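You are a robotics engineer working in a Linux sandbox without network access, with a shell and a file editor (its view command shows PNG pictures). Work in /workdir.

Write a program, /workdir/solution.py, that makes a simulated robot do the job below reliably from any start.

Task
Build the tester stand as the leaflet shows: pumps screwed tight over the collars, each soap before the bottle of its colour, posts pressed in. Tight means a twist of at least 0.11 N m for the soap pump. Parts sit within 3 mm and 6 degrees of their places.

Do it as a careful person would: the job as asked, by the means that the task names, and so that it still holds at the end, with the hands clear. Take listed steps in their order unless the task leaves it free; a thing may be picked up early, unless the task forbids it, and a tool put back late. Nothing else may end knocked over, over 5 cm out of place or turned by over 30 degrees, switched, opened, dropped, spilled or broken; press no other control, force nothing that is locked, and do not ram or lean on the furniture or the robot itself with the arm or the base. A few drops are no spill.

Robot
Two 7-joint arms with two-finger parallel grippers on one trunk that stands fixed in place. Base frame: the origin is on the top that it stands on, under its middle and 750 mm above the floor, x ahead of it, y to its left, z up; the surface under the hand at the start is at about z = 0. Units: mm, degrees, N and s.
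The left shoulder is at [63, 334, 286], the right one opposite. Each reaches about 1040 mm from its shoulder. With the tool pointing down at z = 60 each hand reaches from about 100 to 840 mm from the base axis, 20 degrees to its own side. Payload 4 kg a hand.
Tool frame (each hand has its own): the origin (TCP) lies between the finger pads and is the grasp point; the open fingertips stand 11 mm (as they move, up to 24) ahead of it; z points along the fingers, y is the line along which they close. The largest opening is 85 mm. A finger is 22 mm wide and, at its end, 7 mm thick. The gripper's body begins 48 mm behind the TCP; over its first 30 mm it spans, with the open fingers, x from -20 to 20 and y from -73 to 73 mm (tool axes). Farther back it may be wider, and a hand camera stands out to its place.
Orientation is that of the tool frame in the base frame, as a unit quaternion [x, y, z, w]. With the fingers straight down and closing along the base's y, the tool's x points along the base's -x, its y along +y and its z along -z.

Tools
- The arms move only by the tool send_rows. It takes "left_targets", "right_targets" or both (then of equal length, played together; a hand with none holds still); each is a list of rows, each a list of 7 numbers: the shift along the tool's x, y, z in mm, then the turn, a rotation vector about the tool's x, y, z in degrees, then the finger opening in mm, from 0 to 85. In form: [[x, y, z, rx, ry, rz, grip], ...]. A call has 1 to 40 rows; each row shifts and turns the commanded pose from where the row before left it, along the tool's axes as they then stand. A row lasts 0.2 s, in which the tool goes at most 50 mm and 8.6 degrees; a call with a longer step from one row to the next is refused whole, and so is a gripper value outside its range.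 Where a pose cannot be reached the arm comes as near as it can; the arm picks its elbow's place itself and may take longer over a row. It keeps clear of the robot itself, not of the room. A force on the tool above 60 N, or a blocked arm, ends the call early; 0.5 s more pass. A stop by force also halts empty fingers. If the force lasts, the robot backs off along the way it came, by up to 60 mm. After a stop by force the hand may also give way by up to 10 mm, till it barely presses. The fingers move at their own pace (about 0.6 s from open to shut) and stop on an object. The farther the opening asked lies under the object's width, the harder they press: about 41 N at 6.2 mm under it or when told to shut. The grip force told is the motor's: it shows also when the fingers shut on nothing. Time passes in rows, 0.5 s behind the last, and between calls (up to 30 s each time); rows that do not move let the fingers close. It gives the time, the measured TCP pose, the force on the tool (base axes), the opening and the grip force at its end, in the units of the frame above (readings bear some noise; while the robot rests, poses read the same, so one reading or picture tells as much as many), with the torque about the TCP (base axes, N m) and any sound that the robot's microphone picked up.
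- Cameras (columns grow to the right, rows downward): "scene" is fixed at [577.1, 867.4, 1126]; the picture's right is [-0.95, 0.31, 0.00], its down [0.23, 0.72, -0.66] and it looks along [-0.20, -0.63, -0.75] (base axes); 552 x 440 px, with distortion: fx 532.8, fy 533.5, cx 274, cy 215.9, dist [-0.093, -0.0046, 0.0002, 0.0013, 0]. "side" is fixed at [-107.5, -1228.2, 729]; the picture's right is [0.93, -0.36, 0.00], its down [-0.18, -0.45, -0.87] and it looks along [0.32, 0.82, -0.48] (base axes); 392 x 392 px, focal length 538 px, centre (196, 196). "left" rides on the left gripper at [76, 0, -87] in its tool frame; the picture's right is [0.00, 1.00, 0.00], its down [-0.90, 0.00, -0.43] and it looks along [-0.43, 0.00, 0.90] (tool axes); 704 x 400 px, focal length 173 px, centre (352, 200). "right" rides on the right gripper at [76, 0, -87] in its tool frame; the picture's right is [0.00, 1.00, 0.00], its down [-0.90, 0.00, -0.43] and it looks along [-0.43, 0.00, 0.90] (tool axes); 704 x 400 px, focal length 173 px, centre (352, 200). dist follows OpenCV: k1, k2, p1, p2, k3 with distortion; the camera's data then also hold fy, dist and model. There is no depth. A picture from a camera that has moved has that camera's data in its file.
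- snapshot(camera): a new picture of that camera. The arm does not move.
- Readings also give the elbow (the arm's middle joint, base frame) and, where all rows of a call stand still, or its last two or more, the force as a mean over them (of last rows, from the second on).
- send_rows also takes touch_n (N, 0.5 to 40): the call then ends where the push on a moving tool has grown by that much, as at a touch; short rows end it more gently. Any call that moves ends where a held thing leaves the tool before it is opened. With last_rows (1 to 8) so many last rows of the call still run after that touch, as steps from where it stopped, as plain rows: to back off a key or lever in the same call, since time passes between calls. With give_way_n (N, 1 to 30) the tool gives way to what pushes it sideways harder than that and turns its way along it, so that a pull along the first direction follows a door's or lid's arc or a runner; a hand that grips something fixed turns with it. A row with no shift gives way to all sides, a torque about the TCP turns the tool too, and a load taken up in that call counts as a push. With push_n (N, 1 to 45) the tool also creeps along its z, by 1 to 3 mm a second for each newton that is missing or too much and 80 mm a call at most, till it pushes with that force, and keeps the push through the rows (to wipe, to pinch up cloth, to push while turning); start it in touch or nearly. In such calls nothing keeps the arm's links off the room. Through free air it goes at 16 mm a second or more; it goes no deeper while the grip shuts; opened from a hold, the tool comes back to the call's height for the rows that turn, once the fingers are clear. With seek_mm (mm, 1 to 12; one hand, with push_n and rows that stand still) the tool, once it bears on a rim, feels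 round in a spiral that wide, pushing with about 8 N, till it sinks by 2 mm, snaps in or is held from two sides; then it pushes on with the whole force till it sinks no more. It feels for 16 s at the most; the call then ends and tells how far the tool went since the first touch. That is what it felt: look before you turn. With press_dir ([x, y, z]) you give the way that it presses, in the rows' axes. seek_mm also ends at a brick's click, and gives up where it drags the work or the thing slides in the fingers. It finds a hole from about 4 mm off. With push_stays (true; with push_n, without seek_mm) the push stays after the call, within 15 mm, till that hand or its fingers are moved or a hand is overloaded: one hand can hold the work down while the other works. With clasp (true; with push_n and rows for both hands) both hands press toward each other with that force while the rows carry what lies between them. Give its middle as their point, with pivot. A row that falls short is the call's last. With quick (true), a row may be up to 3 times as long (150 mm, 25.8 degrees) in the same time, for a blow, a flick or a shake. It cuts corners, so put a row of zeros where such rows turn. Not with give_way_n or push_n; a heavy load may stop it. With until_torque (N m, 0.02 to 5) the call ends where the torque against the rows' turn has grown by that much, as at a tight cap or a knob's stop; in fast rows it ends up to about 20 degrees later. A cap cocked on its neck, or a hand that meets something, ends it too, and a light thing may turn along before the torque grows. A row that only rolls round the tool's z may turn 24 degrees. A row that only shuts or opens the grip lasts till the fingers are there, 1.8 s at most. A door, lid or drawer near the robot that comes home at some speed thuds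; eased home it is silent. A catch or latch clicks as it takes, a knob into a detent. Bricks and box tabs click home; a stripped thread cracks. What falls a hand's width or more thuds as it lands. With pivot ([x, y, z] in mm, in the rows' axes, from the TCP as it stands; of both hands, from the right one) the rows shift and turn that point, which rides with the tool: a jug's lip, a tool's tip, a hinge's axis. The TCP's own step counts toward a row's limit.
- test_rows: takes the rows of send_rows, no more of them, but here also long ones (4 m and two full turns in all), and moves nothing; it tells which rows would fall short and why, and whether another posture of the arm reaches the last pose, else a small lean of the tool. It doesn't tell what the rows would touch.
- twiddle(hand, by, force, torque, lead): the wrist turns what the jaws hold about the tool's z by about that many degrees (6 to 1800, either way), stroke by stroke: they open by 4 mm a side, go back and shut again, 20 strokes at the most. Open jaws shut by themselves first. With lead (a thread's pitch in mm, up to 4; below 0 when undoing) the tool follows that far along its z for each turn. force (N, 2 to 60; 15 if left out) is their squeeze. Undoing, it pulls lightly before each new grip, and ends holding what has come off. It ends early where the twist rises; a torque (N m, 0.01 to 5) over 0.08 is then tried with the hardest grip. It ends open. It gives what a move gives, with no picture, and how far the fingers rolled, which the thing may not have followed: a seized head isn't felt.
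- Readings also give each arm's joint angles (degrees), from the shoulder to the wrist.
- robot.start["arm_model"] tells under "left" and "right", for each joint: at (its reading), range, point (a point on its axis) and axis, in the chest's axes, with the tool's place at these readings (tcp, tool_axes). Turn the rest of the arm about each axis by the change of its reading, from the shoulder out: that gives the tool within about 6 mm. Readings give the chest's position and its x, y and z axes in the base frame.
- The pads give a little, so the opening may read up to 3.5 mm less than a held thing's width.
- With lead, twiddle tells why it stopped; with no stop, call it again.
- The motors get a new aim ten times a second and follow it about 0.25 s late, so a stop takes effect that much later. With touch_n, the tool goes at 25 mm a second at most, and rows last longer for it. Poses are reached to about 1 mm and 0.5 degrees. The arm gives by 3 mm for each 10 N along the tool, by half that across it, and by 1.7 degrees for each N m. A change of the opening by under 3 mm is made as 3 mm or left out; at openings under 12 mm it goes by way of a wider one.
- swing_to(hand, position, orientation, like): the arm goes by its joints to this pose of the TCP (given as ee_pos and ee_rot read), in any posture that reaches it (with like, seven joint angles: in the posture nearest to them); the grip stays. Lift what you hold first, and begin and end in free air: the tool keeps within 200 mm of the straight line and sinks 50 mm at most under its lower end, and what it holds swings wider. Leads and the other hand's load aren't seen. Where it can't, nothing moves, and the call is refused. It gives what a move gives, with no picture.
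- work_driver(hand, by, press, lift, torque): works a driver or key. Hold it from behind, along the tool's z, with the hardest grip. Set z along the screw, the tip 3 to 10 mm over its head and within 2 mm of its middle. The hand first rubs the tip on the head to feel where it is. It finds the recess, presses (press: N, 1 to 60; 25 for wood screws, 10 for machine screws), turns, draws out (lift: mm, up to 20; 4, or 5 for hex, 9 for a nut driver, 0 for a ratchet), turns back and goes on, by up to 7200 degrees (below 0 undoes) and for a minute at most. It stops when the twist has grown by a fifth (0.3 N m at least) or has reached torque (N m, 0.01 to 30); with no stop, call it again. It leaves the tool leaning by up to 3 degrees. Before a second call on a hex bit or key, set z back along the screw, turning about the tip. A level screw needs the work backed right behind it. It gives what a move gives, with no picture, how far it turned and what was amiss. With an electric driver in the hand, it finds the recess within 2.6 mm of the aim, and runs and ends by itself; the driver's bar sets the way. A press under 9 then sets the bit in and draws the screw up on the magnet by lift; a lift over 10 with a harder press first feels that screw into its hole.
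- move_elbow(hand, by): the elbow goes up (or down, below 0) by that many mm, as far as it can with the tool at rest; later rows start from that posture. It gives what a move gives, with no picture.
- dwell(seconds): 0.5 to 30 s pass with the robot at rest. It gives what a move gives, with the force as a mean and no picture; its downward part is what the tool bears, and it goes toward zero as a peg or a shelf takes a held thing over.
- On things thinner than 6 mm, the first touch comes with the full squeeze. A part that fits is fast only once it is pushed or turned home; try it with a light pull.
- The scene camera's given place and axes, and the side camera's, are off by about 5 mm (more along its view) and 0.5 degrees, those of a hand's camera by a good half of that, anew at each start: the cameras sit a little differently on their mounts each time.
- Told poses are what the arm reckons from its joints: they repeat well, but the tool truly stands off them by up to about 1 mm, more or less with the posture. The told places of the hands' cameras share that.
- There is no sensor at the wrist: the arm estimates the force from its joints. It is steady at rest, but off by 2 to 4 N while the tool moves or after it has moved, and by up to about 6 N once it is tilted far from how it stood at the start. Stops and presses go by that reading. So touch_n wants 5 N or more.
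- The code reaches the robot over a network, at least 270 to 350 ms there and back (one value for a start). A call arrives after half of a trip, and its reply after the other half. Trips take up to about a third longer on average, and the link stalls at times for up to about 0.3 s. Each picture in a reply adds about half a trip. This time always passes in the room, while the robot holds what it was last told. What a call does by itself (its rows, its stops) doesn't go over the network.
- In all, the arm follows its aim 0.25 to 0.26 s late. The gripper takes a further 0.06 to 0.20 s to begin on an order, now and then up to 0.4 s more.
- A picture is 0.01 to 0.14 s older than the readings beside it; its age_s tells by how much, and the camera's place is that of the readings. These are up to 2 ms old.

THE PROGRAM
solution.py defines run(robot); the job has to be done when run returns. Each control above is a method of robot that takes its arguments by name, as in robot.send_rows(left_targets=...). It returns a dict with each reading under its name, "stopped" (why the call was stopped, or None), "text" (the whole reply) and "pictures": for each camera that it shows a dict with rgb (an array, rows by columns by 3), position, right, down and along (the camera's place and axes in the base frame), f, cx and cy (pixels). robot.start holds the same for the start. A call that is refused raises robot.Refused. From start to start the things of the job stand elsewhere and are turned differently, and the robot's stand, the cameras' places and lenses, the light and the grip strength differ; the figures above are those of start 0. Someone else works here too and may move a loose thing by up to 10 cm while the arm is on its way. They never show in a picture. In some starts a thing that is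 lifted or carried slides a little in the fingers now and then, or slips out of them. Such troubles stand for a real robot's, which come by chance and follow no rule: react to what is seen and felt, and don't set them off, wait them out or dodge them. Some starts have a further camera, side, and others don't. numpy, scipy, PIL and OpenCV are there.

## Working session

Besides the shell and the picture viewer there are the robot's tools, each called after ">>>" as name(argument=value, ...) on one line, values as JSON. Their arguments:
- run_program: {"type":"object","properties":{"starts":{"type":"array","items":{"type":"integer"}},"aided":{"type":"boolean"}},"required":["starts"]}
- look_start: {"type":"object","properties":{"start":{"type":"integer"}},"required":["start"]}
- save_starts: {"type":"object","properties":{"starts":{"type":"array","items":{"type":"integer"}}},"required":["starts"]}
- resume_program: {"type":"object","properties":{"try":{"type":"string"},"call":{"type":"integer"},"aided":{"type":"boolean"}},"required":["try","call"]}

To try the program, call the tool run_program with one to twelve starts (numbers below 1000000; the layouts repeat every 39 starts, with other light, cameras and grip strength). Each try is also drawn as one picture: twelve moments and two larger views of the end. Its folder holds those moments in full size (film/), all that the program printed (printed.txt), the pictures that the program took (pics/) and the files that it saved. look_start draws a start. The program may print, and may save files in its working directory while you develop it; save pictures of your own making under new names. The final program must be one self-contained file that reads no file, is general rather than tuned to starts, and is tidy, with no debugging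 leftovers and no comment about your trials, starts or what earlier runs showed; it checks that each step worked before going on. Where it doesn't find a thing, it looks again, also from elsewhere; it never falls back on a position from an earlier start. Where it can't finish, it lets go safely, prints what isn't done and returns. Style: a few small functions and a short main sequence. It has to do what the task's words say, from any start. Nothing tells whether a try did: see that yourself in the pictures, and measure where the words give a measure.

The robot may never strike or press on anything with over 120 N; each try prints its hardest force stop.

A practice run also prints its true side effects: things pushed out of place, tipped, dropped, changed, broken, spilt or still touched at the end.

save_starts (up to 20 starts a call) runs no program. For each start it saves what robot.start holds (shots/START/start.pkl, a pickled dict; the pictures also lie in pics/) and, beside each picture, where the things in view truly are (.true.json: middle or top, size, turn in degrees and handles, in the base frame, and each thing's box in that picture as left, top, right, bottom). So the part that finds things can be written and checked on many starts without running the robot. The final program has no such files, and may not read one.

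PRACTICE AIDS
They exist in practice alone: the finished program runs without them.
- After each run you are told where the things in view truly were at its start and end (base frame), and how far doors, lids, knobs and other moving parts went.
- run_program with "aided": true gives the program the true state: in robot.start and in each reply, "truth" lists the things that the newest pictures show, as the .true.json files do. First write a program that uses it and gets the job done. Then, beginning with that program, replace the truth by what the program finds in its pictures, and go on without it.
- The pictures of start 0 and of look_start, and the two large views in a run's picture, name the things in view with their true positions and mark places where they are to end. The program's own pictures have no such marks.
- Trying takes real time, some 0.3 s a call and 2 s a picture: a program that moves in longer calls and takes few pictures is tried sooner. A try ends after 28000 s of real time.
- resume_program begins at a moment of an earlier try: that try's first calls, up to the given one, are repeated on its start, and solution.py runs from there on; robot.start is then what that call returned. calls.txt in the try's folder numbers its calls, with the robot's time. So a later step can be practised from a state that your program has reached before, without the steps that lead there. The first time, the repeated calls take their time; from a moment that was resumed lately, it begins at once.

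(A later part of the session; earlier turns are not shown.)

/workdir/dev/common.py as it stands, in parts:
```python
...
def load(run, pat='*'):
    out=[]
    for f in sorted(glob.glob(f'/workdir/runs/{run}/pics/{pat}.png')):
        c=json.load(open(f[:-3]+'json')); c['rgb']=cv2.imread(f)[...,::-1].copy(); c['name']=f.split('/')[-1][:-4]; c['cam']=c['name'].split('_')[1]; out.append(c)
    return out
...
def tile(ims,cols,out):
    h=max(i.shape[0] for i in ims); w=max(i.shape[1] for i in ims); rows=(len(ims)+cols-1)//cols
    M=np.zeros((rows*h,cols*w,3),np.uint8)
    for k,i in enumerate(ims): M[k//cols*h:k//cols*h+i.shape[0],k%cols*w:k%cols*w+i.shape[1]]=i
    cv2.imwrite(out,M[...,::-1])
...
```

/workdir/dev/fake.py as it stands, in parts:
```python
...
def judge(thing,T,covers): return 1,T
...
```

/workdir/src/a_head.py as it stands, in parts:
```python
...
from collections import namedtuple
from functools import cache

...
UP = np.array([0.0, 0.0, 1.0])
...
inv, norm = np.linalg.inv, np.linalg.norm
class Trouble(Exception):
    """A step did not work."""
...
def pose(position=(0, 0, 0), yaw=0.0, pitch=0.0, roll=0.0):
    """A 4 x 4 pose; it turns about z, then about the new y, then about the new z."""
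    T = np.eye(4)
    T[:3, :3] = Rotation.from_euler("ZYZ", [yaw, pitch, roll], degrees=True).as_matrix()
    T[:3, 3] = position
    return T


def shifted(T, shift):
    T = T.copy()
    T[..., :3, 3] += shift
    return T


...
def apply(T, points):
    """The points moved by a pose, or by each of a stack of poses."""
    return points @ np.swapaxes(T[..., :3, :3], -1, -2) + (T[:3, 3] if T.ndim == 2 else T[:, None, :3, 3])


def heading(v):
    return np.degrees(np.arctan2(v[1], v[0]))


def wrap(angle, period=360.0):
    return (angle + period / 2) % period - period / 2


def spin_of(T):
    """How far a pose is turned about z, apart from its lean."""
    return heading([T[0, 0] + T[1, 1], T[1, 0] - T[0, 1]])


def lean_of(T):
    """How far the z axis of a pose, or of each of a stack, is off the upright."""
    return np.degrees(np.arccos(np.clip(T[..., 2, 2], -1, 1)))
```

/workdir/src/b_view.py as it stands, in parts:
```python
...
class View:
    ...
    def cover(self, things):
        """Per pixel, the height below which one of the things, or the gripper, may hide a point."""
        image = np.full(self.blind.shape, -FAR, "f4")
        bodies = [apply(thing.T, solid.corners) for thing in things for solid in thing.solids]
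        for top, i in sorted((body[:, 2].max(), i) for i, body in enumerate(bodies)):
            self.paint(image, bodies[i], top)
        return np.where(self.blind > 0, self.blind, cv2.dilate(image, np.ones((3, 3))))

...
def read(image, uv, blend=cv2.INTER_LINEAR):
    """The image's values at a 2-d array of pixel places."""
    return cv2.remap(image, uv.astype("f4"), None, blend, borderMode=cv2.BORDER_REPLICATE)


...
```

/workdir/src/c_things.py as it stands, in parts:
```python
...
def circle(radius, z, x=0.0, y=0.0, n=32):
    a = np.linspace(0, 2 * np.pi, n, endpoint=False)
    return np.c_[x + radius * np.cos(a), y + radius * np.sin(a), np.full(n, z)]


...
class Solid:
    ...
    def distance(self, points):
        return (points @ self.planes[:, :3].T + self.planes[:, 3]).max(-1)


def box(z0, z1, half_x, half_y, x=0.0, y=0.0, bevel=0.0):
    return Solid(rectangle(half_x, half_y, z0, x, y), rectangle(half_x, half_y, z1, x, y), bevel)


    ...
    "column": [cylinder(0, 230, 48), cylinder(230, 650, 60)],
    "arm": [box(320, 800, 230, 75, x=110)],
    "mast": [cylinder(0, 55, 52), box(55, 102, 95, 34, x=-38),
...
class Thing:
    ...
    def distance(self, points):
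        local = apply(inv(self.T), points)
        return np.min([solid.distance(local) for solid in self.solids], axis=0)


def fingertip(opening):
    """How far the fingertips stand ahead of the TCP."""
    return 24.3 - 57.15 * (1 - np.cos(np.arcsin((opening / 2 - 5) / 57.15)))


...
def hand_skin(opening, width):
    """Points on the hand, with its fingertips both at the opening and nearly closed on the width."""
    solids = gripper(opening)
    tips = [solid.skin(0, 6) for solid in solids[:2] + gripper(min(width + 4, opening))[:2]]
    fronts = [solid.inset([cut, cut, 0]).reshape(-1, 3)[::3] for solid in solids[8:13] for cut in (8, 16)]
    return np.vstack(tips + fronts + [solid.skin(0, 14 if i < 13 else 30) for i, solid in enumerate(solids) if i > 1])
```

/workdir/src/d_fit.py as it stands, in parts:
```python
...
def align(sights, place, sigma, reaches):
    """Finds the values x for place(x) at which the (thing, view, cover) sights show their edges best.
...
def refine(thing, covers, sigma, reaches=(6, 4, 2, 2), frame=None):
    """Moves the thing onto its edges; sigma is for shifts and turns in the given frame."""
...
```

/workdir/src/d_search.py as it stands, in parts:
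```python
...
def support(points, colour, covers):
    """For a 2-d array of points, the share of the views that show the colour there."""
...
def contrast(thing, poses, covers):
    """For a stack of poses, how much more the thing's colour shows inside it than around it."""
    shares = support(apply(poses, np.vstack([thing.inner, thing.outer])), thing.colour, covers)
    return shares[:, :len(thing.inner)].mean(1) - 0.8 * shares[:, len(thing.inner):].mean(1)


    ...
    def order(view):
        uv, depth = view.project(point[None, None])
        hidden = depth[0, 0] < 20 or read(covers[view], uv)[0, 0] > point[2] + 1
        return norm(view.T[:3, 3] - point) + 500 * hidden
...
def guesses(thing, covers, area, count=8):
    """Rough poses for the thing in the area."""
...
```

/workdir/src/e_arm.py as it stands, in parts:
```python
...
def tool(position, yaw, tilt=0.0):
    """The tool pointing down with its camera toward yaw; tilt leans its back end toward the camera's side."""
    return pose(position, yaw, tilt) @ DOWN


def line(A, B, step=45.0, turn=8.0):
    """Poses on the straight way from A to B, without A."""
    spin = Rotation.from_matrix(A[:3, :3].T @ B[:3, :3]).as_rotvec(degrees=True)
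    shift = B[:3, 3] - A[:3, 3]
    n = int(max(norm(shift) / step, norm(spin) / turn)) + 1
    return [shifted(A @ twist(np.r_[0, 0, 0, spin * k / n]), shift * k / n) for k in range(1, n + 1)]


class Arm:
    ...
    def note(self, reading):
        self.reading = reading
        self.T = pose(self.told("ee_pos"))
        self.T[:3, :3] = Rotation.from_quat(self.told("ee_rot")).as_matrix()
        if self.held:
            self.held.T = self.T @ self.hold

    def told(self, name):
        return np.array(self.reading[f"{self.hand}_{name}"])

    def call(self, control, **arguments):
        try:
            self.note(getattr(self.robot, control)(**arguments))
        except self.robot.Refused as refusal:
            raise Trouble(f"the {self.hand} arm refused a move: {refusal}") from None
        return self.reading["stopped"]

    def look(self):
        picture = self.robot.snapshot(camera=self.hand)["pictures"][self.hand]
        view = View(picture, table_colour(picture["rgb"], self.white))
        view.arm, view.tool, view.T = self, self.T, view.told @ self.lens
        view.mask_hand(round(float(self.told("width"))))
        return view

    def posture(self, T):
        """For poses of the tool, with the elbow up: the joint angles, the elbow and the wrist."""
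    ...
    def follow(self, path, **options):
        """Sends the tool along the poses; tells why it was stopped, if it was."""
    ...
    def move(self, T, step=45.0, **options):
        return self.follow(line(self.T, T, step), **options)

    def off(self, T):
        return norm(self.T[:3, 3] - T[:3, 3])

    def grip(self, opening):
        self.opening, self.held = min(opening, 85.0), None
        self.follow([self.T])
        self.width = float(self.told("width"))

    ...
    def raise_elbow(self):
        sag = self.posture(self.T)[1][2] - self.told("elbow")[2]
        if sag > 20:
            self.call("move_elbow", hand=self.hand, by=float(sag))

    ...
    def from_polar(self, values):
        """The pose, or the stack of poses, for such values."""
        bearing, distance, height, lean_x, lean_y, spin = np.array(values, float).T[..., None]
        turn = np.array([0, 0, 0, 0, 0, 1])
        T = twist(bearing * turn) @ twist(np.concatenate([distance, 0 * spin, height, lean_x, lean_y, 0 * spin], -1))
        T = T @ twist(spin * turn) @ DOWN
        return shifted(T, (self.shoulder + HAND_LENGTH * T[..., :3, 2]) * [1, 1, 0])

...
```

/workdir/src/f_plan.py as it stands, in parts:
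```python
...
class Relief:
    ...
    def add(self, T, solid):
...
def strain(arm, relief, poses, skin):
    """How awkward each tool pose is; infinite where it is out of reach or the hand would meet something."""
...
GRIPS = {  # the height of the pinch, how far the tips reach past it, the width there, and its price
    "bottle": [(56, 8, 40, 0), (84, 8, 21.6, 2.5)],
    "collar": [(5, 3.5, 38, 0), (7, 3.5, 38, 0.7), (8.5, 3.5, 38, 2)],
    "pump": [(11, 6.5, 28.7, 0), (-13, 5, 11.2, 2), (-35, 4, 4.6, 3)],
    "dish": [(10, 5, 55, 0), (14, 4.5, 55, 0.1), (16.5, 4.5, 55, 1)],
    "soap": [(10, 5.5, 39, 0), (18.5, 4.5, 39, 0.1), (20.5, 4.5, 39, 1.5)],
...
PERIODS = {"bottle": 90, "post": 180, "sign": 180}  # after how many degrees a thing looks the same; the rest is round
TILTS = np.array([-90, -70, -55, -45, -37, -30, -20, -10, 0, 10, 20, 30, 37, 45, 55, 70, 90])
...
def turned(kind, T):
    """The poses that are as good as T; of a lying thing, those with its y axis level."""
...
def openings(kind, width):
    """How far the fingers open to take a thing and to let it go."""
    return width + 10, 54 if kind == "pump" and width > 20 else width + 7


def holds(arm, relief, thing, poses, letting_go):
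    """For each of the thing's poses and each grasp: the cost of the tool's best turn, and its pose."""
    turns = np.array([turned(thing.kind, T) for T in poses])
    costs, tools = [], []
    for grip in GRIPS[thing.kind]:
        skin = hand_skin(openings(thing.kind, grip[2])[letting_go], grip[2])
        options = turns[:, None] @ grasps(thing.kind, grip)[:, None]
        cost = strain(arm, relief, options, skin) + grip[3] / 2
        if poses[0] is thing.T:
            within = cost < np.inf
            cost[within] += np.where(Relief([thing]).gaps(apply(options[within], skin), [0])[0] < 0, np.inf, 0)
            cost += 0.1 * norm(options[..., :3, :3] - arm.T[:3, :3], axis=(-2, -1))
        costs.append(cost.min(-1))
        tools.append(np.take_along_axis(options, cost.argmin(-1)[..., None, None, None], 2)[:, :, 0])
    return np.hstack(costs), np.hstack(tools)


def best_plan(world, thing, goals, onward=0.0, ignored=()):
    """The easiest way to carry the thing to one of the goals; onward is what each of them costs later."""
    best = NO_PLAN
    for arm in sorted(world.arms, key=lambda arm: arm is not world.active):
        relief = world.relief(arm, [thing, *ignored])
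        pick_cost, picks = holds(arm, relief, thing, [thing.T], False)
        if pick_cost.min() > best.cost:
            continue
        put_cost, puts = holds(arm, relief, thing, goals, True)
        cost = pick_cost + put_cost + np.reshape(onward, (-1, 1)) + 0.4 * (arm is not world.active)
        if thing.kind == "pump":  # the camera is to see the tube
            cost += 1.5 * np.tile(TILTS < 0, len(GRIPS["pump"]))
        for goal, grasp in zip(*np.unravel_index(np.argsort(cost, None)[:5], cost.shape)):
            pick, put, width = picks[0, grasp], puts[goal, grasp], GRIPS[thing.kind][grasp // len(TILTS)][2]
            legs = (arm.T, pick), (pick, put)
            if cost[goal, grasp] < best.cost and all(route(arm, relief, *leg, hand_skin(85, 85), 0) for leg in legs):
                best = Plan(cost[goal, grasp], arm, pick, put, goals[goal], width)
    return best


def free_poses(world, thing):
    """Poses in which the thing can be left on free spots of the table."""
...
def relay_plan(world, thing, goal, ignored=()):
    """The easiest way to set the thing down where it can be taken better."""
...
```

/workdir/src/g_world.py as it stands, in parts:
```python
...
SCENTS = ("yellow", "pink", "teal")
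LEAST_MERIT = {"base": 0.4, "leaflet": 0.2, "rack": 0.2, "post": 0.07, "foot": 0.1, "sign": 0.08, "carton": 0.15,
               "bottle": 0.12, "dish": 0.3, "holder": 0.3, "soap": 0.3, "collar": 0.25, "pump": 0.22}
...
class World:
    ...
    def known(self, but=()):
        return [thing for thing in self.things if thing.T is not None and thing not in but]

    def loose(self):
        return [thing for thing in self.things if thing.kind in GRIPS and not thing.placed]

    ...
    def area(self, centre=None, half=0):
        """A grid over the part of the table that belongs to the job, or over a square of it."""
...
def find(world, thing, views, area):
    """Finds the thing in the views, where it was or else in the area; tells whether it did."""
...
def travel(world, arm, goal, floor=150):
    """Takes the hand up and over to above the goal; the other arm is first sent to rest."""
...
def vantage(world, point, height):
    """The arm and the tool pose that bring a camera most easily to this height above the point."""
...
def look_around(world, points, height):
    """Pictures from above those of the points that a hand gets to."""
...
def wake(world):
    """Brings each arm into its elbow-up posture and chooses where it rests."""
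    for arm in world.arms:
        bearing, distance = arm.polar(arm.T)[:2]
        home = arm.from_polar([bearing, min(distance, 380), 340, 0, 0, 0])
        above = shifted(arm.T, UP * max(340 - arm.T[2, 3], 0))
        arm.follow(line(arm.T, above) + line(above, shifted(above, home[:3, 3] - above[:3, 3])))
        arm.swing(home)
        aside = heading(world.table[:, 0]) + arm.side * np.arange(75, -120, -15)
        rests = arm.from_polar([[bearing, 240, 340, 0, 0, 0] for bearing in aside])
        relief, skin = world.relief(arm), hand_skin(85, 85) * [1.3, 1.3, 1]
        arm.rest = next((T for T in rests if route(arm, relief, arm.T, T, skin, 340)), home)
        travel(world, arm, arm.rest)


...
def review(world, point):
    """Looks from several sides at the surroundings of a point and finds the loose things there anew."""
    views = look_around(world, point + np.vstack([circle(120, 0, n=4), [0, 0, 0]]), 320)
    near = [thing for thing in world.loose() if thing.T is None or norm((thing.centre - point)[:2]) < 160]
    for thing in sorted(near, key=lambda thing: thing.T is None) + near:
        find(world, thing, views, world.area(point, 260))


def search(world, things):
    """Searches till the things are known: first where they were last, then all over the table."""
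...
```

View /workdir/view/a.png

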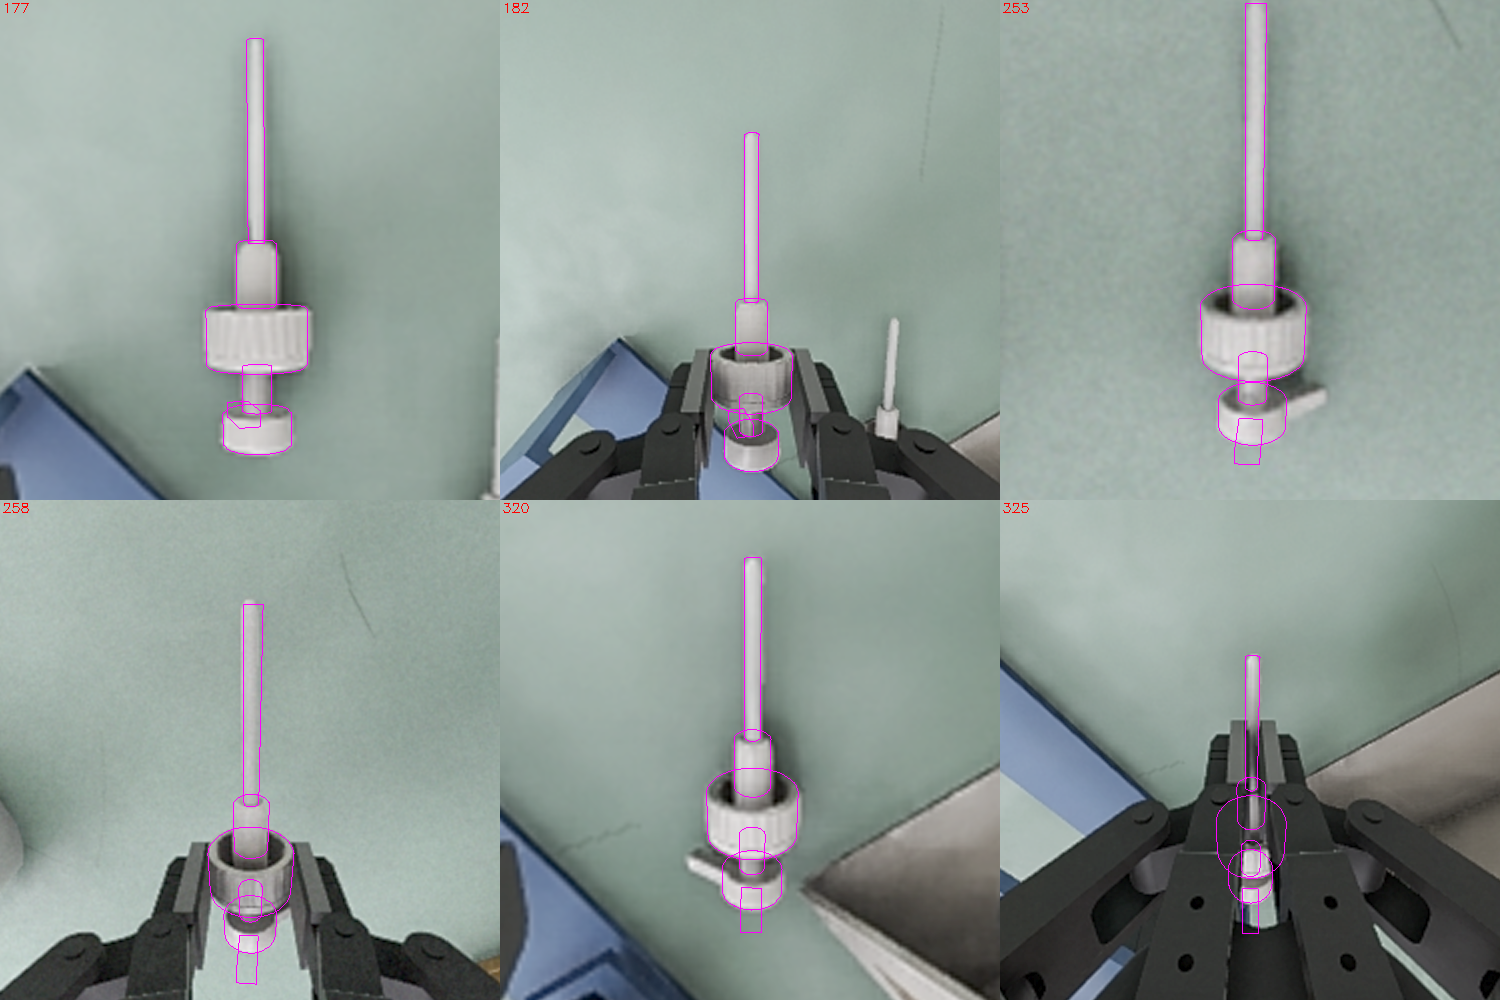

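```bash
cd /workdir && cp -r src src_023 && python3 - <<'E'
import re
def sub(path, a, b, n=1):
    s=open(path).read(); assert s.count(a)>=1,(path,a); open(path,'w').write(s.replace(a,b) if n==0 else s.replace(a,b,n))
sub('src/a_head.py','from functools import cache','from contextlib import suppress\nfrom functools import cache')
sub('src/e_arm.py','if sag > 20:','if sag > 35:')
sub('src/c_things.py','"arm": [box(320, 800, 230, 75, x=110)]','"arm": [box(320, 800, 290, 75, x=220)]')
sub('src/g_world.py','''        aside = heading(world.table[:, 0]) + arm.side * np.arange(75, -120, -15)
        rests = arm.from_polar([[bearing, 240, 340, 0, 0, 0] for bearing in aside])''','''        aside = heading(world.table[:, 0]) + arm.side * np.r_[75, 90, 105, 60:-120:-15]
        rests = arm.from_polar([[bearing, 400, 340, 0, 0, 0] for bearing in aside])''')
sub('src/f_plan.py','''        if thing.kind == "pump":  # the camera is to see the tube
            cost += 1.5 * np.tile(TILTS < 0, len(GRIPS["pump"]))
''','')
sub('src/f_plan.py','''        costs.append(cost.min(-1))''','''        if letting_go and thing.kind == "pump" and lean_of(poses[0]) < 25:  # the camera is to see tube and bottle
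            cost += (1.5 * (TILTS < 0) + (TILTS > 60))[:, None]
        costs.append(cost.min(-1))''')
E
cat > src/h_job.py <<'E'


# ---------------------------------------------------------------- picking and placing

DEPTHS = {"bottle": 24, "collar": 22, "pump": 77, "dish": 8, "soap": 13, "holder": 24, "post": 26, "sign": 14}
PUSHES = {"post": 28, "pump": 0, "sign": 8}


def look_from(world, arm, T, height, sides=False):
    """A picture from this height over the tool's pose T; with sides, two more that tell depths."""
    views = []
    for side in (70, -70) if sides else ():
        with suppress(Trouble):
            travel(world, arm, T @ pose([0, side, 0]), height)
            views.append(arm.look())
    travel(world, arm, T, height)
    return views + [arm.look()]


def hover(world, thing, choose):
    """Brings a hand just over the thing, looking on the way down; gives the plan that choose makes for it."""
    views, plan = [], choose()
    for rise in (130, 50, 50, 50, 50, 50):
        if plan.cost == np.inf:
            break
        arm, before = plan.arm, thing.centre
        arm.opening = 85.0
        sides = thing.kind == "sign" or rise < 100 and (thing.kind == "pump" or lean_of(thing.T) > 5)
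        fresh = look_from(world, arm, plan.pick, plan.pick[2, 3] + rise, sides)
        if not find(world, thing, fresh, world.area(before, 150)):
            raise Trouble(f"the {thing} is not where it was")
        steady = norm(thing.centre - before) < 10
        views = views * int(steady) + fresh
        thing.T = judge(thing, thing.T, world.covers(views, thing))[1]
        plan = choose()
        note("plan", thing, thing.T, plan.cost, plan.arm and plan.arm.hand, plan.pick, plan.put, plan.width)
        if rise < 100 and steady and plan.arm is arm:
            if norm((plan.pick - arm.T)[:2, 3]) < 15 and norm((plan.pick - arm.T)[:3, :3]) < 0.4:
                return plan
    raise Trouble(f"no hand gets at the {thing}")


def squared(kind, hold, share=1):
    """How a thing sits in the hand once the pads have centred it, with this share of its turn about its axis."""
    upright = pose(hold[:3, 3] * [1, 0, 1], 0, heading(hold[[2, 0], 2]))
    spin = share * spin_of(inv(upright) @ hold)
    return upright @ pose(yaw=90 * round(spin / 90) if kind in PERIODS else spin)


def descend(arm, T, step, touch):
    """Lines the tool up over the pose and lowers it there, or till it touches; tells how far it stayed short."""
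    above = shifted(T, UP * (arm.T[2, 3] - T[2, 3]))
    arm.follow(line(arm.T, above, 10, 4) + line(above, T, step), touch_n=touch)
    return arm.T[2, 3] - T[2, 3]


def lift(arm, rise):
    """Draws the held thing straight up, unless something holds it back."""
    if arm.move(shifted(arm.T, rise * UP), 4, touch_n=9):
        raise Trouble(f"the {arm.held} does not come up")


def take(world, thing, choose):
    """Grasps the thing and lifts it clear."""
    plan = hover(world, thing, choose)
    arm = plan.arm
    arm.grip(openings(thing.kind, plan.width)[0])
    if descend(arm, plan.pick, 5, 8) > 2.5:
        raise Trouble(f"the fingers met something on their way to the {thing}")
    arm.grip(0)
    if not max(plan.width - 4, 1.5) < arm.width < plan.width + 2.5:
        raise Trouble(f"the fingers did not get hold of the {thing}")
    arm.held, arm.hold = thing, squared(thing.kind, inv(arm.T) @ thing.T)
    lift(arm, 100 if thing.kind == "post" else 45)
    return plan


def check_hold(arm, view):
    """Sees whether the held thing has slid down in the fingers."""
    thing, before = arm.held, arm.held.T
    pads = pose(apply(arm.T, (fingertip(arm.width) - 6) * UP), heading(arm.T[:, 1]) - 90)
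    sigma = [1.5, 0.2, 4, 0.2, 0.7, 0.2] if thing.kind == "pump" else [0.3, 0.2, 5, 0.2, 0.4, 0.2]
    match = refine(thing, {view: view.cover([])}, sigma, (8, 5, 3, 2, 2), pads)
    change = inv(pads) @ thing.T @ inv(before) @ pads
    note("hold", thing, match, change[:3, 3], Rotation.from_matrix(change[:3, :3]).as_rotvec(degrees=True)[1])
    if match > 0.25 and norm(change[:3, 3]) > 2:
        arm.hold = inv(arm.T) @ thing.T
    thing.T = arm.T @ arm.hold


def aim(arm, goal, near):
    """The tool's pose next to near that has the held thing at the goal."""
    spin, period = spin_of(inv(goal) @ near @ arm.hold), PERIODS.get(arm.held.kind)
    return goal @ pose(yaw=period * round(spin / period) if period else spin) @ inv(arm.hold)


def press(arm, force, **options):
    """Pushes straight down till the tool bears the force."""
    for _ in range(4):
        arm.follow([arm.T] * 5, push_n=force, press_dir=(-arm.T[2, :3]).tolist(), **options)
        if options or arm.told("wrist_force")[2] > 0.75 * force:
            break


def line_up(world, arm, near, step):
    """Brings the held thing just over the step's place, looking on the way down; gives the tool's pose at home."""
    depth = DEPTHS[step.kind]
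    for _ in range(3):
        T = aim(arm, step.goal(), near)
        view, = look_from(world, arm, T, T[2, 3] + depth + 30)
        check_hold(arm, view)
        if track(world, [view], step.carriers):
            break
        find_base(world)
    descend(arm, shifted(aim(arm, step.goal(), near), UP * (depth + 8)), 5, 8)
    view = arm.look()
    check_hold(arm, view)
    track(world, [view], step.carriers)
    return aim(arm, step.goal(), near)


def insert(world, arm, near, step):
    """Lowers the held thing into the step's place and pushes it home; a tube that misses is tried at a slant."""
    kind, force = step.kind, PUSHES.get(step.kind, 10)
    for attempt, slant in enumerate((5, -10, 5) if kind == "pump" else (0, 0)):
        T = line_up(world, arm, near, step)
        short = descend(arm, shifted(T, -4 * UP), 3, 6) - 4
        if kind == "pump" and 10 < short < 40 or kind != "pump" and attempt and short > DEPTHS[kind] / 2:
            press(arm, 8, seek_mm=4)
            descend(arm, shifted(arm.T, UP * (T[2, 3] - 4 - arm.T[2, 3])), 3, 6)
        if force and arm.T[2, 3] - T[2, 3] < DEPTHS[kind] + 5:
            press(arm, force if short < DEPTHS[kind] / 2 else 10)
        note("short", short, arm.T[2, 3] - T[2, 3], (arm.T - T)[:2, 3])
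        if arm.T[2, 3] - T[2, 3] < min(DEPTHS[kind] / 2, 10):
            if force > 10 and short >= DEPTHS[kind] / 2:
                press(arm, force)
            return
        lift(arm, T[2, 3] + DEPTHS[kind] + 15 - arm.T[2, 3])
        pads = pose((fingertip(arm.width) - 6) * UP)
        arm.hold = pads @ pose(pitch=slant) @ inv(pads) @ arm.hold
    raise Trouble(f"the {arm.held} does not go into its place")


def release(arm, rise=60):
    """Opens the fingers and lifts them off."""
    arm.grip(openings(arm.held.kind, round(arm.width))[1] if arm.held else max(arm.opening, arm.told("width") + 8))
    arm.follow(line(arm.T, shifted(arm.T, rise * UP), 12))


def lay_down(world, arm, goals):
    """Leaves the held thing at the easiest of these goals."""
    thing = arm.held
    poses = np.array([turned(thing.kind, T) for T in goals])
    tools = poses @ inv(squared(thing.kind, arm.hold, 0))
    cost = strain(arm, world.relief(arm, [thing]), tools, hand_skin(round(arm.width) + 8, round(arm.width)))
    if cost.min() == np.inf:
        raise Trouble(f"there is no room for the {thing}")
    best = np.unravel_index(cost.argmin(), cost.shape)
    check_hold(arm, *look_from(world, arm, tools[best], tools[best][2, 3] + 40))
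    descend(arm, shifted(aim(arm, poses[best], tools[best]), -8 * UP), 4, 6)
    release(arm)


def set_aside(world, thing, goal):
    plan = take(world, thing, lambda: relay_plan(world, thing, goal))
    lay_down(world, plan.arm, [plan.goal])


def misplacement(thing, goal):
    """By how many mm and degrees a thing is off its goal."""
    error = inv(goal) @ thing.T
    spin = abs(wrap(spin_of(error), PERIODS.get(thing.kind, 1e-6)))
    return norm(apply(error, thing.middle * UP) - thing.middle * UP), max(lean_of(error), spin)


def sits(world, thing, step, views):
    """Tells whether the views show the thing in the step's place."""
    covers, goal = world.covers(views, thing), step.goal()
    goal = goal @ pose(yaw=PERIODS.get(thing.kind, 0) * round(spin_of(inv(goal) @ thing.T) / PERIODS.get(thing.kind, 1)))
    thing.T = goal
    match = refine(thing, covers, [2, 2, 2, 3, 3, 3], (6, 4, 2, 2))
    merit = match * contrast(thing, thing.T[None], covers)[0]
    shift, turn = misplacement(thing, goal)
    note("sits", thing, match, merit, shift, turn, (inv(goal) @ thing.T)[:3, 3])
    if merit < 0.4 * LEAST_MERIT[thing.kind] or shift > 3.5 or turn > 6:
        return False
    thing.T = goal
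    return True


def confirm(world, arm, thing, step):
    """Looks whether the thing that was let go sits right; in doubt, also from both sides."""
    for sides in (thing.kind == "sign", True):
        views = look_from(world, arm, arm.T, arm.T[2, 3], True) if sides else [arm.look()]
        track(world, views, step.carriers, thing)
        if sits(world, thing, step, views):
            return
    raise Trouble(f"the {thing} does not sit right")


# ---------------------------------------------------------------- screwing a pump on

THREAD, PITCH, TWIST = 727.0, 3.0, 0.18


def nozzle_error(world, pump, to_come):
    """How far the pump is to be turned so that its nozzle faces the front after the turn that is to come."""
    return wrap(to_come - 90 - spin_of(inv(world.base.T) @ pump.T))


def sight_pump(world, step):
    """Looks straight down on the pump to see that it is on its bottle, and where its nozzle points."""
    pump, bottle = step.thing, step.host
    arm, T = vantage(world, pump.centre, 270)
    arm.opening = 85.0
    views = look_from(world, arm, T, T[2, 3])
    if not track(world, views, step.carriers[:1]):
        find_base(world)
        raise Trouble("the base is not where it was")
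    covers, height = world.covers(views, pump), pump.T[2, 3] - bottle.T[2, 3]
    poses = np.array([bottle.T @ pose(height * UP, yaw) for yaw in range(0, 360, 3)])
    spout = support(apply(poses, np.mgrid[15:23:2, -2:3:2, 36:37].reshape(3, -1).T), "white", covers).mean(1)
    best = poses[gaussian_filter1d(spout, 2, mode="wrap").argmax()]
    pump.T = best
    match = refine(pump, covers, [1, 1, 2, 2, 2, 3], (4, 3, 2, 2), pose(best[:3, 3]))
    note("pump", match, spout.max(), np.median(spout), inv(bottle.T) @ pump.T, "nozzle", spin_of(inv(world.base.T) @ best), spin_of(inv(world.base.T) @ pump.T))
    pump.T = best @ pose(yaw=spin_of(inv(best) @ pump.T))
    if match < 0.3 or np.ptp(spout) < 0.3:
        pump.placed, pump.last, pump.T, step.thing = False, pump.centre, None, None
        raise Trouble("the pump is not on its bottle")


def stroke_plan(world, pump, by, back=0):
    """The arm and grasp for the longest stroke toward this turn of the pump, after one back, and how long it is."""
    best, steps = [], np.r_[0, back, np.copysign(np.arange(10, 181, 10), by)]
    for arm in world.arms:
        relief = world.relief(arm, [pump])
        for yaw in np.add.outer([0, 180], [0, -15, 15, -30, 30]).ravel():
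            poses = np.array([pump.T @ tool((4.5 + fingertip(28.7)) * UP, yaw + step) for step in steps])
            cost = strain(arm, relief, poses, hand_skin(46, 28.7))
            spin = arm.posture(poses)[0][:, 6]
            free = np.cumprod((cost < np.inf) & (np.abs(spin - spin[0]) < 200)).sum()
            length = min(10 * (free - 2), abs(by))
            cost = cost[0] - length / 30 + abs(wrap(yaw, 180)) / 60 + 2 * (arm is not world.active)
            best.append((cost if length > 0 else np.inf, arm, poses[0], np.copysign(length, by)))
    cost, *stroke = min(best, key=lambda option: option[0])
    if cost == np.inf:
        raise Trouble("no hand can turn the pump")
    return stroke


def reach_cap(world, arm, T):
    """Puts open fingers round the pump's cap."""
    arm.opening = 44.0
    travel(world, arm, T, T[2, 3] + 50)
    if descend(arm, T, 5, 8) > 2.5:
        raise Trouble("the fingers met something on their way to the pump's cap")


def seat_pump(world, pump):
    """Turns the loose pump so that its nozzle will end up facing the front, and presses it onto the thread."""
    for _ in range(3):
        arm, T, by = stroke_plan(world, pump, nozzle_error(world, pump, THREAD), 20)
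        reach_cap(world, arm, T)
        arm.grip(0)
        if not 25 < arm.width < 31:
            raise Trouble("the fingers did not get hold of the pump's cap")
        loosened, lifted = shifted(T, UP) @ pose(yaw=-20), shifted(T, 7 * UP)
        arm.follow([loosened] + [lifted @ pose(yaw=-turn) for turn in np.linspace(20, by, int(abs(by - 20) / 8) + 2)])
        descend(arm, shifted(lifted @ pose(yaw=-by), -16 * UP), 2, 6)
        z = arm.T[2, 3]
        press(arm, 8, seek_mm=3)
        note("seat", by, z - T[2, 3], arm.T[2, 3] - T[2, 3], (arm.T - T)[:2, 3])
        pump.T = pump.T @ pose(yaw=by)
        arm.grip(44)
        release(arm, 50)
        if abs(nozzle_error(world, pump, THREAD)) < 1:
            return


def screw(world, step):
    """Screws the pump down, stroke by stroke, till the wrist feels it tight."""
    pump = step.thing
    sight_pump(world, step)
    if pump.T[2, 3] > 98:
        seat_pump(world, pump)
    total = 0
    for _ in range(10):
        arm, T, by = stroke_plan(world, pump, -180)
        reach_cap(world, arm, T)
        stopped = arm.call("twiddle", hand=arm.hand, by=max(float(-by), 6), force=15, torque=TWIST, lead=PITCH)
        rolled = abs(arm.reading["fingers rolled"])
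        pump.T = pump.T @ pose(-UP * min(PITCH * rolled / 360, pump.T[2, 3] - 92), -rolled)
        total += rolled
        note("stroke", by, rolled, total, stopped, (arm.T - T)[:3, 3])
        arm.opening = float(arm.told("width"))
        arm.follow(line(arm.T, shifted(arm.T, 50 * UP), 12))
        if stopped and "torque" in stopped:
            return sight_pump(world, step)
    raise Trouble("the pump does not get tight")


# ---------------------------------------------------------------- the job

class Step:
    """A part's place in the frame of the base; needs are the steps whose parts carry it."""

    def __init__(self, base, kind, position, colour=None, needs=()):
        self.base, self.kind, self.place, self.colour, self.needs = base, kind, pose(position), colour, needs
        self.thing, self.done = None, False

    def __repr__(self):
        return f"{self.colour or ''} {self.kind} at {self.place[:2, 3].astype(int).tolist()}".strip()

    def takes(self, thing):
        return not self.thing and thing.kind == self.kind and self.colour in (None, thing.colour)

    @property
    def carriers(self):
        """The parts on whose axis this one sits."""
        return [need.thing for need in self.needs if self.kind != "sign"]

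    @property
    def host(self):
        return self.carriers[0] if self.carriers else None

    def goal(self):
        T = self.base.T @ self.place
        return shifted(T, (self.host.T - T)[:3, 3] * [1, 1, 0]) if self.host else T


def leaflet_steps(base):
    """The steps in the leaflet's order. Seen from the front, the base's x points to the right and its y to the back."""
    lanes = (-106, -34, 38)
    bottles = [Step(base, "bottle", [x, 19, 12], colour) for x, colour in zip(lanes, SCENTS)]
    collars = [Step(base, "collar", [x, 19, 82], None, [bottle]) for x, bottle in zip(lanes, bottles)]
    pumps = [Step(base, "pump", [x, 19, 98.5], None, needs) for x, *needs in zip(lanes, bottles, collars)]
    dishes = [Step(base, "dish", [x, -62.6, 12]) for x in lanes]
    soaps = [Step(base, "soap", [x, -62.6, 17], colour, [dish]) for x, colour, dish in zip(lanes, SCENTS, dishes)]
    posts = [Step(base, "post", [x, 79, 10]) for x in (-100, 100)]
    holder, sign = Step(base, "holder", [112, 19, 12]), Step(base, "sign", [0, 79, 136], None, posts)
    return [*bottles, *collars, *pumps, *dishes, *soaps, holder, *posts, sign]


def obstacle(world, thing, goal, stuck):
    """A loose thing that leans on this one or, if that is stuck, keeps the hand off it."""
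    near = sorted((other for other in world.loose() if other.T is not None and other is not thing),
                  key=lambda other: thing.distance(apply(other.T, other.skin)).min())[:3]
    for count, other in enumerate(near, 1):
        if other.kind == "pump" != thing.kind and thing.distance(apply(other.T, other.skin)).min() < 4:
            return other
        if stuck and min(best_plan(world, thing, [goal], 0, near[:count]).cost,
                         relay_plan(world, thing, goal, near[:count]).cost) < np.inf:
            return other
    return None


def in_stock(world, step):
    """The loose parts for the step whose places are known; where there is none, one is searched for."""
    parts = [thing for thing in world.loose() if step.takes(thing)]
    if all(thing.T is None for thing in parts):
        search(world, [max(parts, key=lambda thing: thing.last is not None)])
    return [thing for thing in parts if thing.T is not None]


def fetch(world, steps, step):
    """Makes one move toward the step: its part goes into its place, or else something is first set aside."""
    goal = step.goal()
    costs = {thing: best_plan(world, thing, [goal]).cost for thing in in_stock(world, step)}
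    thing = min(costs, key=costs.get)
    detour = relay_plan(world, thing, goal).cost if costs[thing] > 5 else np.inf
    note("STEP", step, thing.T, np.array(list(costs.values())), detour)
    other = obstacle(world, thing, goal, min(costs[thing], detour) == np.inf)
    if other:
        return set_aside(world, other, next(later for later in steps if later.takes(other)).goal())
    if detour < costs[thing]:
        return set_aside(world, thing, goal)
    plan = take(world, thing, lambda: best_plan(world, thing, [goal]))
    insert(world, plan.arm, plan.put, step)
    release(plan.arm)
    if thing.kind == "pump":
        thing.T = step.goal() @ pose(2 * UP)
    else:
        confirm(world, plan.arm, thing, step)
    thing.placed, step.thing, step.done = True, thing, thing.kind != "pump"


def recover(world):
    """Frees the working hand after trouble; what it still holds goes onto the table. Looks for what got lost."""
    arm = world.active
    arm.mishaps.append(arm.T)
    try:
        if arm.held:
            lift(arm, np.clip(260 - arm.T[2, 3], 0, DEPTHS[arm.held.kind] + 20))
            lay_down(world, arm, free_poses(world, arm.held))
    except Trouble as trouble:
        print(trouble)
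        if arm.held:
            descend(arm, shifted(arm.T, -UP * arm.T[2, 3]), 5, 6)
    release(arm, np.clip(260 - arm.T[2, 3], 0, 60))
    for thing in world.loose():
        if thing.T is None and thing.last is not None:
            review(world, thing.last)


def build(world, steps):
    for step in steps:
        for _ in range(7):
            if step.done or not all(need.done for need in step.needs) or not (step.thing or in_stock(world, step)):
                break
            try:
                if step.thing:
                    screw(world, step)
                    step.done = True
                else:
                    fetch(world, steps, step)
            except Trouble as trouble:
                print(f"{step}: {trouble}")
                note("TROUBLE", step, trouble)
                recover(world)


def run(robot):
    world = World(robot)
    steps = leaflet_steps(world.base)
    wake(world)
    search(world, [world.base] + world.loose())
    build(world, steps)
    travel(world, world.active, world.active.rest)
    print("not done:", [step for step in steps if not step.done])
E
cat >> src/g_world.py <<'E'


def carry_along(world, before):
    """Moves all that is placed on the base as the base has moved."""
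    for thing in world.things:
        if thing.placed:
            thing.T = world.base.T @ inv(before) @ thing.T


def track(world, views, carriers, *but):
    """Follows the base, and the parts that carry the next one; tells whether they are about where they were."""
    base, group = world.base, [world.base, *carriers]
    before = [thing.T for thing in group]
    sights = [(thing, view, cover) for thing in group for view, cover in world.covers(views, thing).items()]

    def place(x):
        for thing, T in zip(group, before):
            thing.T = before[0] @ pose([x[0], x[1], 0], x[2]) @ inv(before[0]) @ T

    match = align(sights, place, [4, 4, 1], (8, 5, 3, 2, 2))
    found = base.T if match > 0.5 else before[0]
    note("track", match, (inv(before[0]) @ base.T)[:2, 3], spin_of(inv(before[0]) @ base.T))
    place(np.zeros(3))
    base.T = found
    carry_along(world, before[0])
    for host in carriers[:1]:
        T = host.T
        m = refine(host, world.covers(views, host), [0.3, 0.3, 0, 0, 0, 0], (3, 2, 2))
        note("host", m, (host.T - T)[:2, 3])
    return match > 0.5


def find_base(world):
    """Finds the base anew after it has been moved."""
    base, before = world.base, world.base.T
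    views = look_around(world, base.centre + circle(110, 0, n=3), 400)
    covers = {view: view.cover([thing for thing in world.known([base]) if not thing.placed]) for view in views}
    rough = [before] + [T @ pose(yaw=turn) for T in guesses(base, covers, world.area(base.centre, 260)) for turn in (0, 180)]
    merit, T = max((judge(base, T, covers) for T in rough), key=lambda fit: fit[0])
    note("find base", merit, T, before)
    if merit > 0.15:
        base.T = T
        carry_along(world, before)
E
sed -i 's/def track(world, views, carriers, \*but):/def track(world, views, carriers):/' src/g_world.py; sed -i 's/track(world, views, step.carriers, thing)/track(world, views, step.carriers)/' src/h_job.py
cat dev/common.py | head -30; python3 - <<'E'
import json
d=json.load(open('/workdir/shots/0/pics/'+[f for f in __import__('os').listdir('/workdir/shots/0/pics') if 'scene.true' in f][0])); print(str(d)[:700])
E
```

```text
import cv2,numpy as np,json,glob,pickle
def load(run, pat='*'):
    out=[]
    for f in sorted(glob.glob(f'/workdir/runs/{run}/pics/{pat}.png')):
        c=json.load(open(f[:-3]+'json')); c['rgb']=cv2.imread(f)[...,::-1].copy(); c['name']=f.split('/')[-1][:-4]; c['cam']=c['name'].split('_')[1]; out.append(c)
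    return out
def truth(s): return json.load(open(f'/workdir/shots/{s%39}/pics/000_scene.true.json'))['things']
def tile(ims,cols,out):
    h=max(i.shape[0] for i in ims); w=max(i.shape[1] for i in ims); rows=(len(ims)+cols-1)//cols
    M=np.zeros((rows*h,cols*w,3),np.uint8)
    for k,i in enumerate(ims): M[k//cols*h:k//cols*h+i.shape[0],k%cols*w:k%cols*w+i.shape[1]]=i
    cv2.imwrite(out,M[...,::-1])
def draw(v,things,others=(),S=4,crop=None,edges=False,G=None):
    im=cv2.resize(v.rgb,None,fx=S,fy=S,interpolation=cv2.INTER_CUBIC); allp=[]
    for t in things:
        P,N,rim=G['outline'](t,v,others)
        uv=v.project(G['apply'](t.T,P))[0]; allp+=list(uv)
        for p in uv: cv2.circle(im,tuple(np.int32((p+.5)*S*8-4)),8,(255,0,255) if t.colour not in('pink','red') else (0,0,255),-1,shift=3)
    if crop and allp:
        c=(np.min(allp,0)+np.max(allp,0))/2*S; h=crop//2; x,y=int(np.clip(c[0],h,im.shape[1]-h)),int(np.clip(c[1],h,im.shape[0]-h)); im=im[y-h:y+h,x-h:x+h]
    return im.copy()
{'time_s': 0.0, 'things': [{'name': 'tester stand base', 'centre': [328.0, -116.0, 18.0], 'size': [310.0, 204.0, 36.0], 'yaw': 84.0, 'tilt': 0, 'foot_top_z': [0.0, 36.0], 'box': [212, 160, 303, 259]}, {'name': 'ginger tester bottle', 'centre': [191.0, 422.0, 46.0], 'size': [40.0, 40.0, 92.0], 'yaw': 128.0, 'tilt': 0, 'foot_top_z': [0.0, 92.0], 'box': [370, 338, 397, 373]}, {'name': 'tester collar', 'centre': [256.0, 334.0, 5.0], 'size': [38.0, 38.0, 10.0], 'yaw': -77.0, 'tilt': 0, 'foot_top_z': [0.0, 10.0], 'box': [331, 329, 348, 345]}, {'name': 'soap dish', 'centre': [154.0, -68.0, 9.0], 'size': [56.0, 56.0, 18.0], 'yaw': -102.0, 'tilt': 0, 'foot_top_z': [0.0, 18.0], 'box': [308, 197, 328, 
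```

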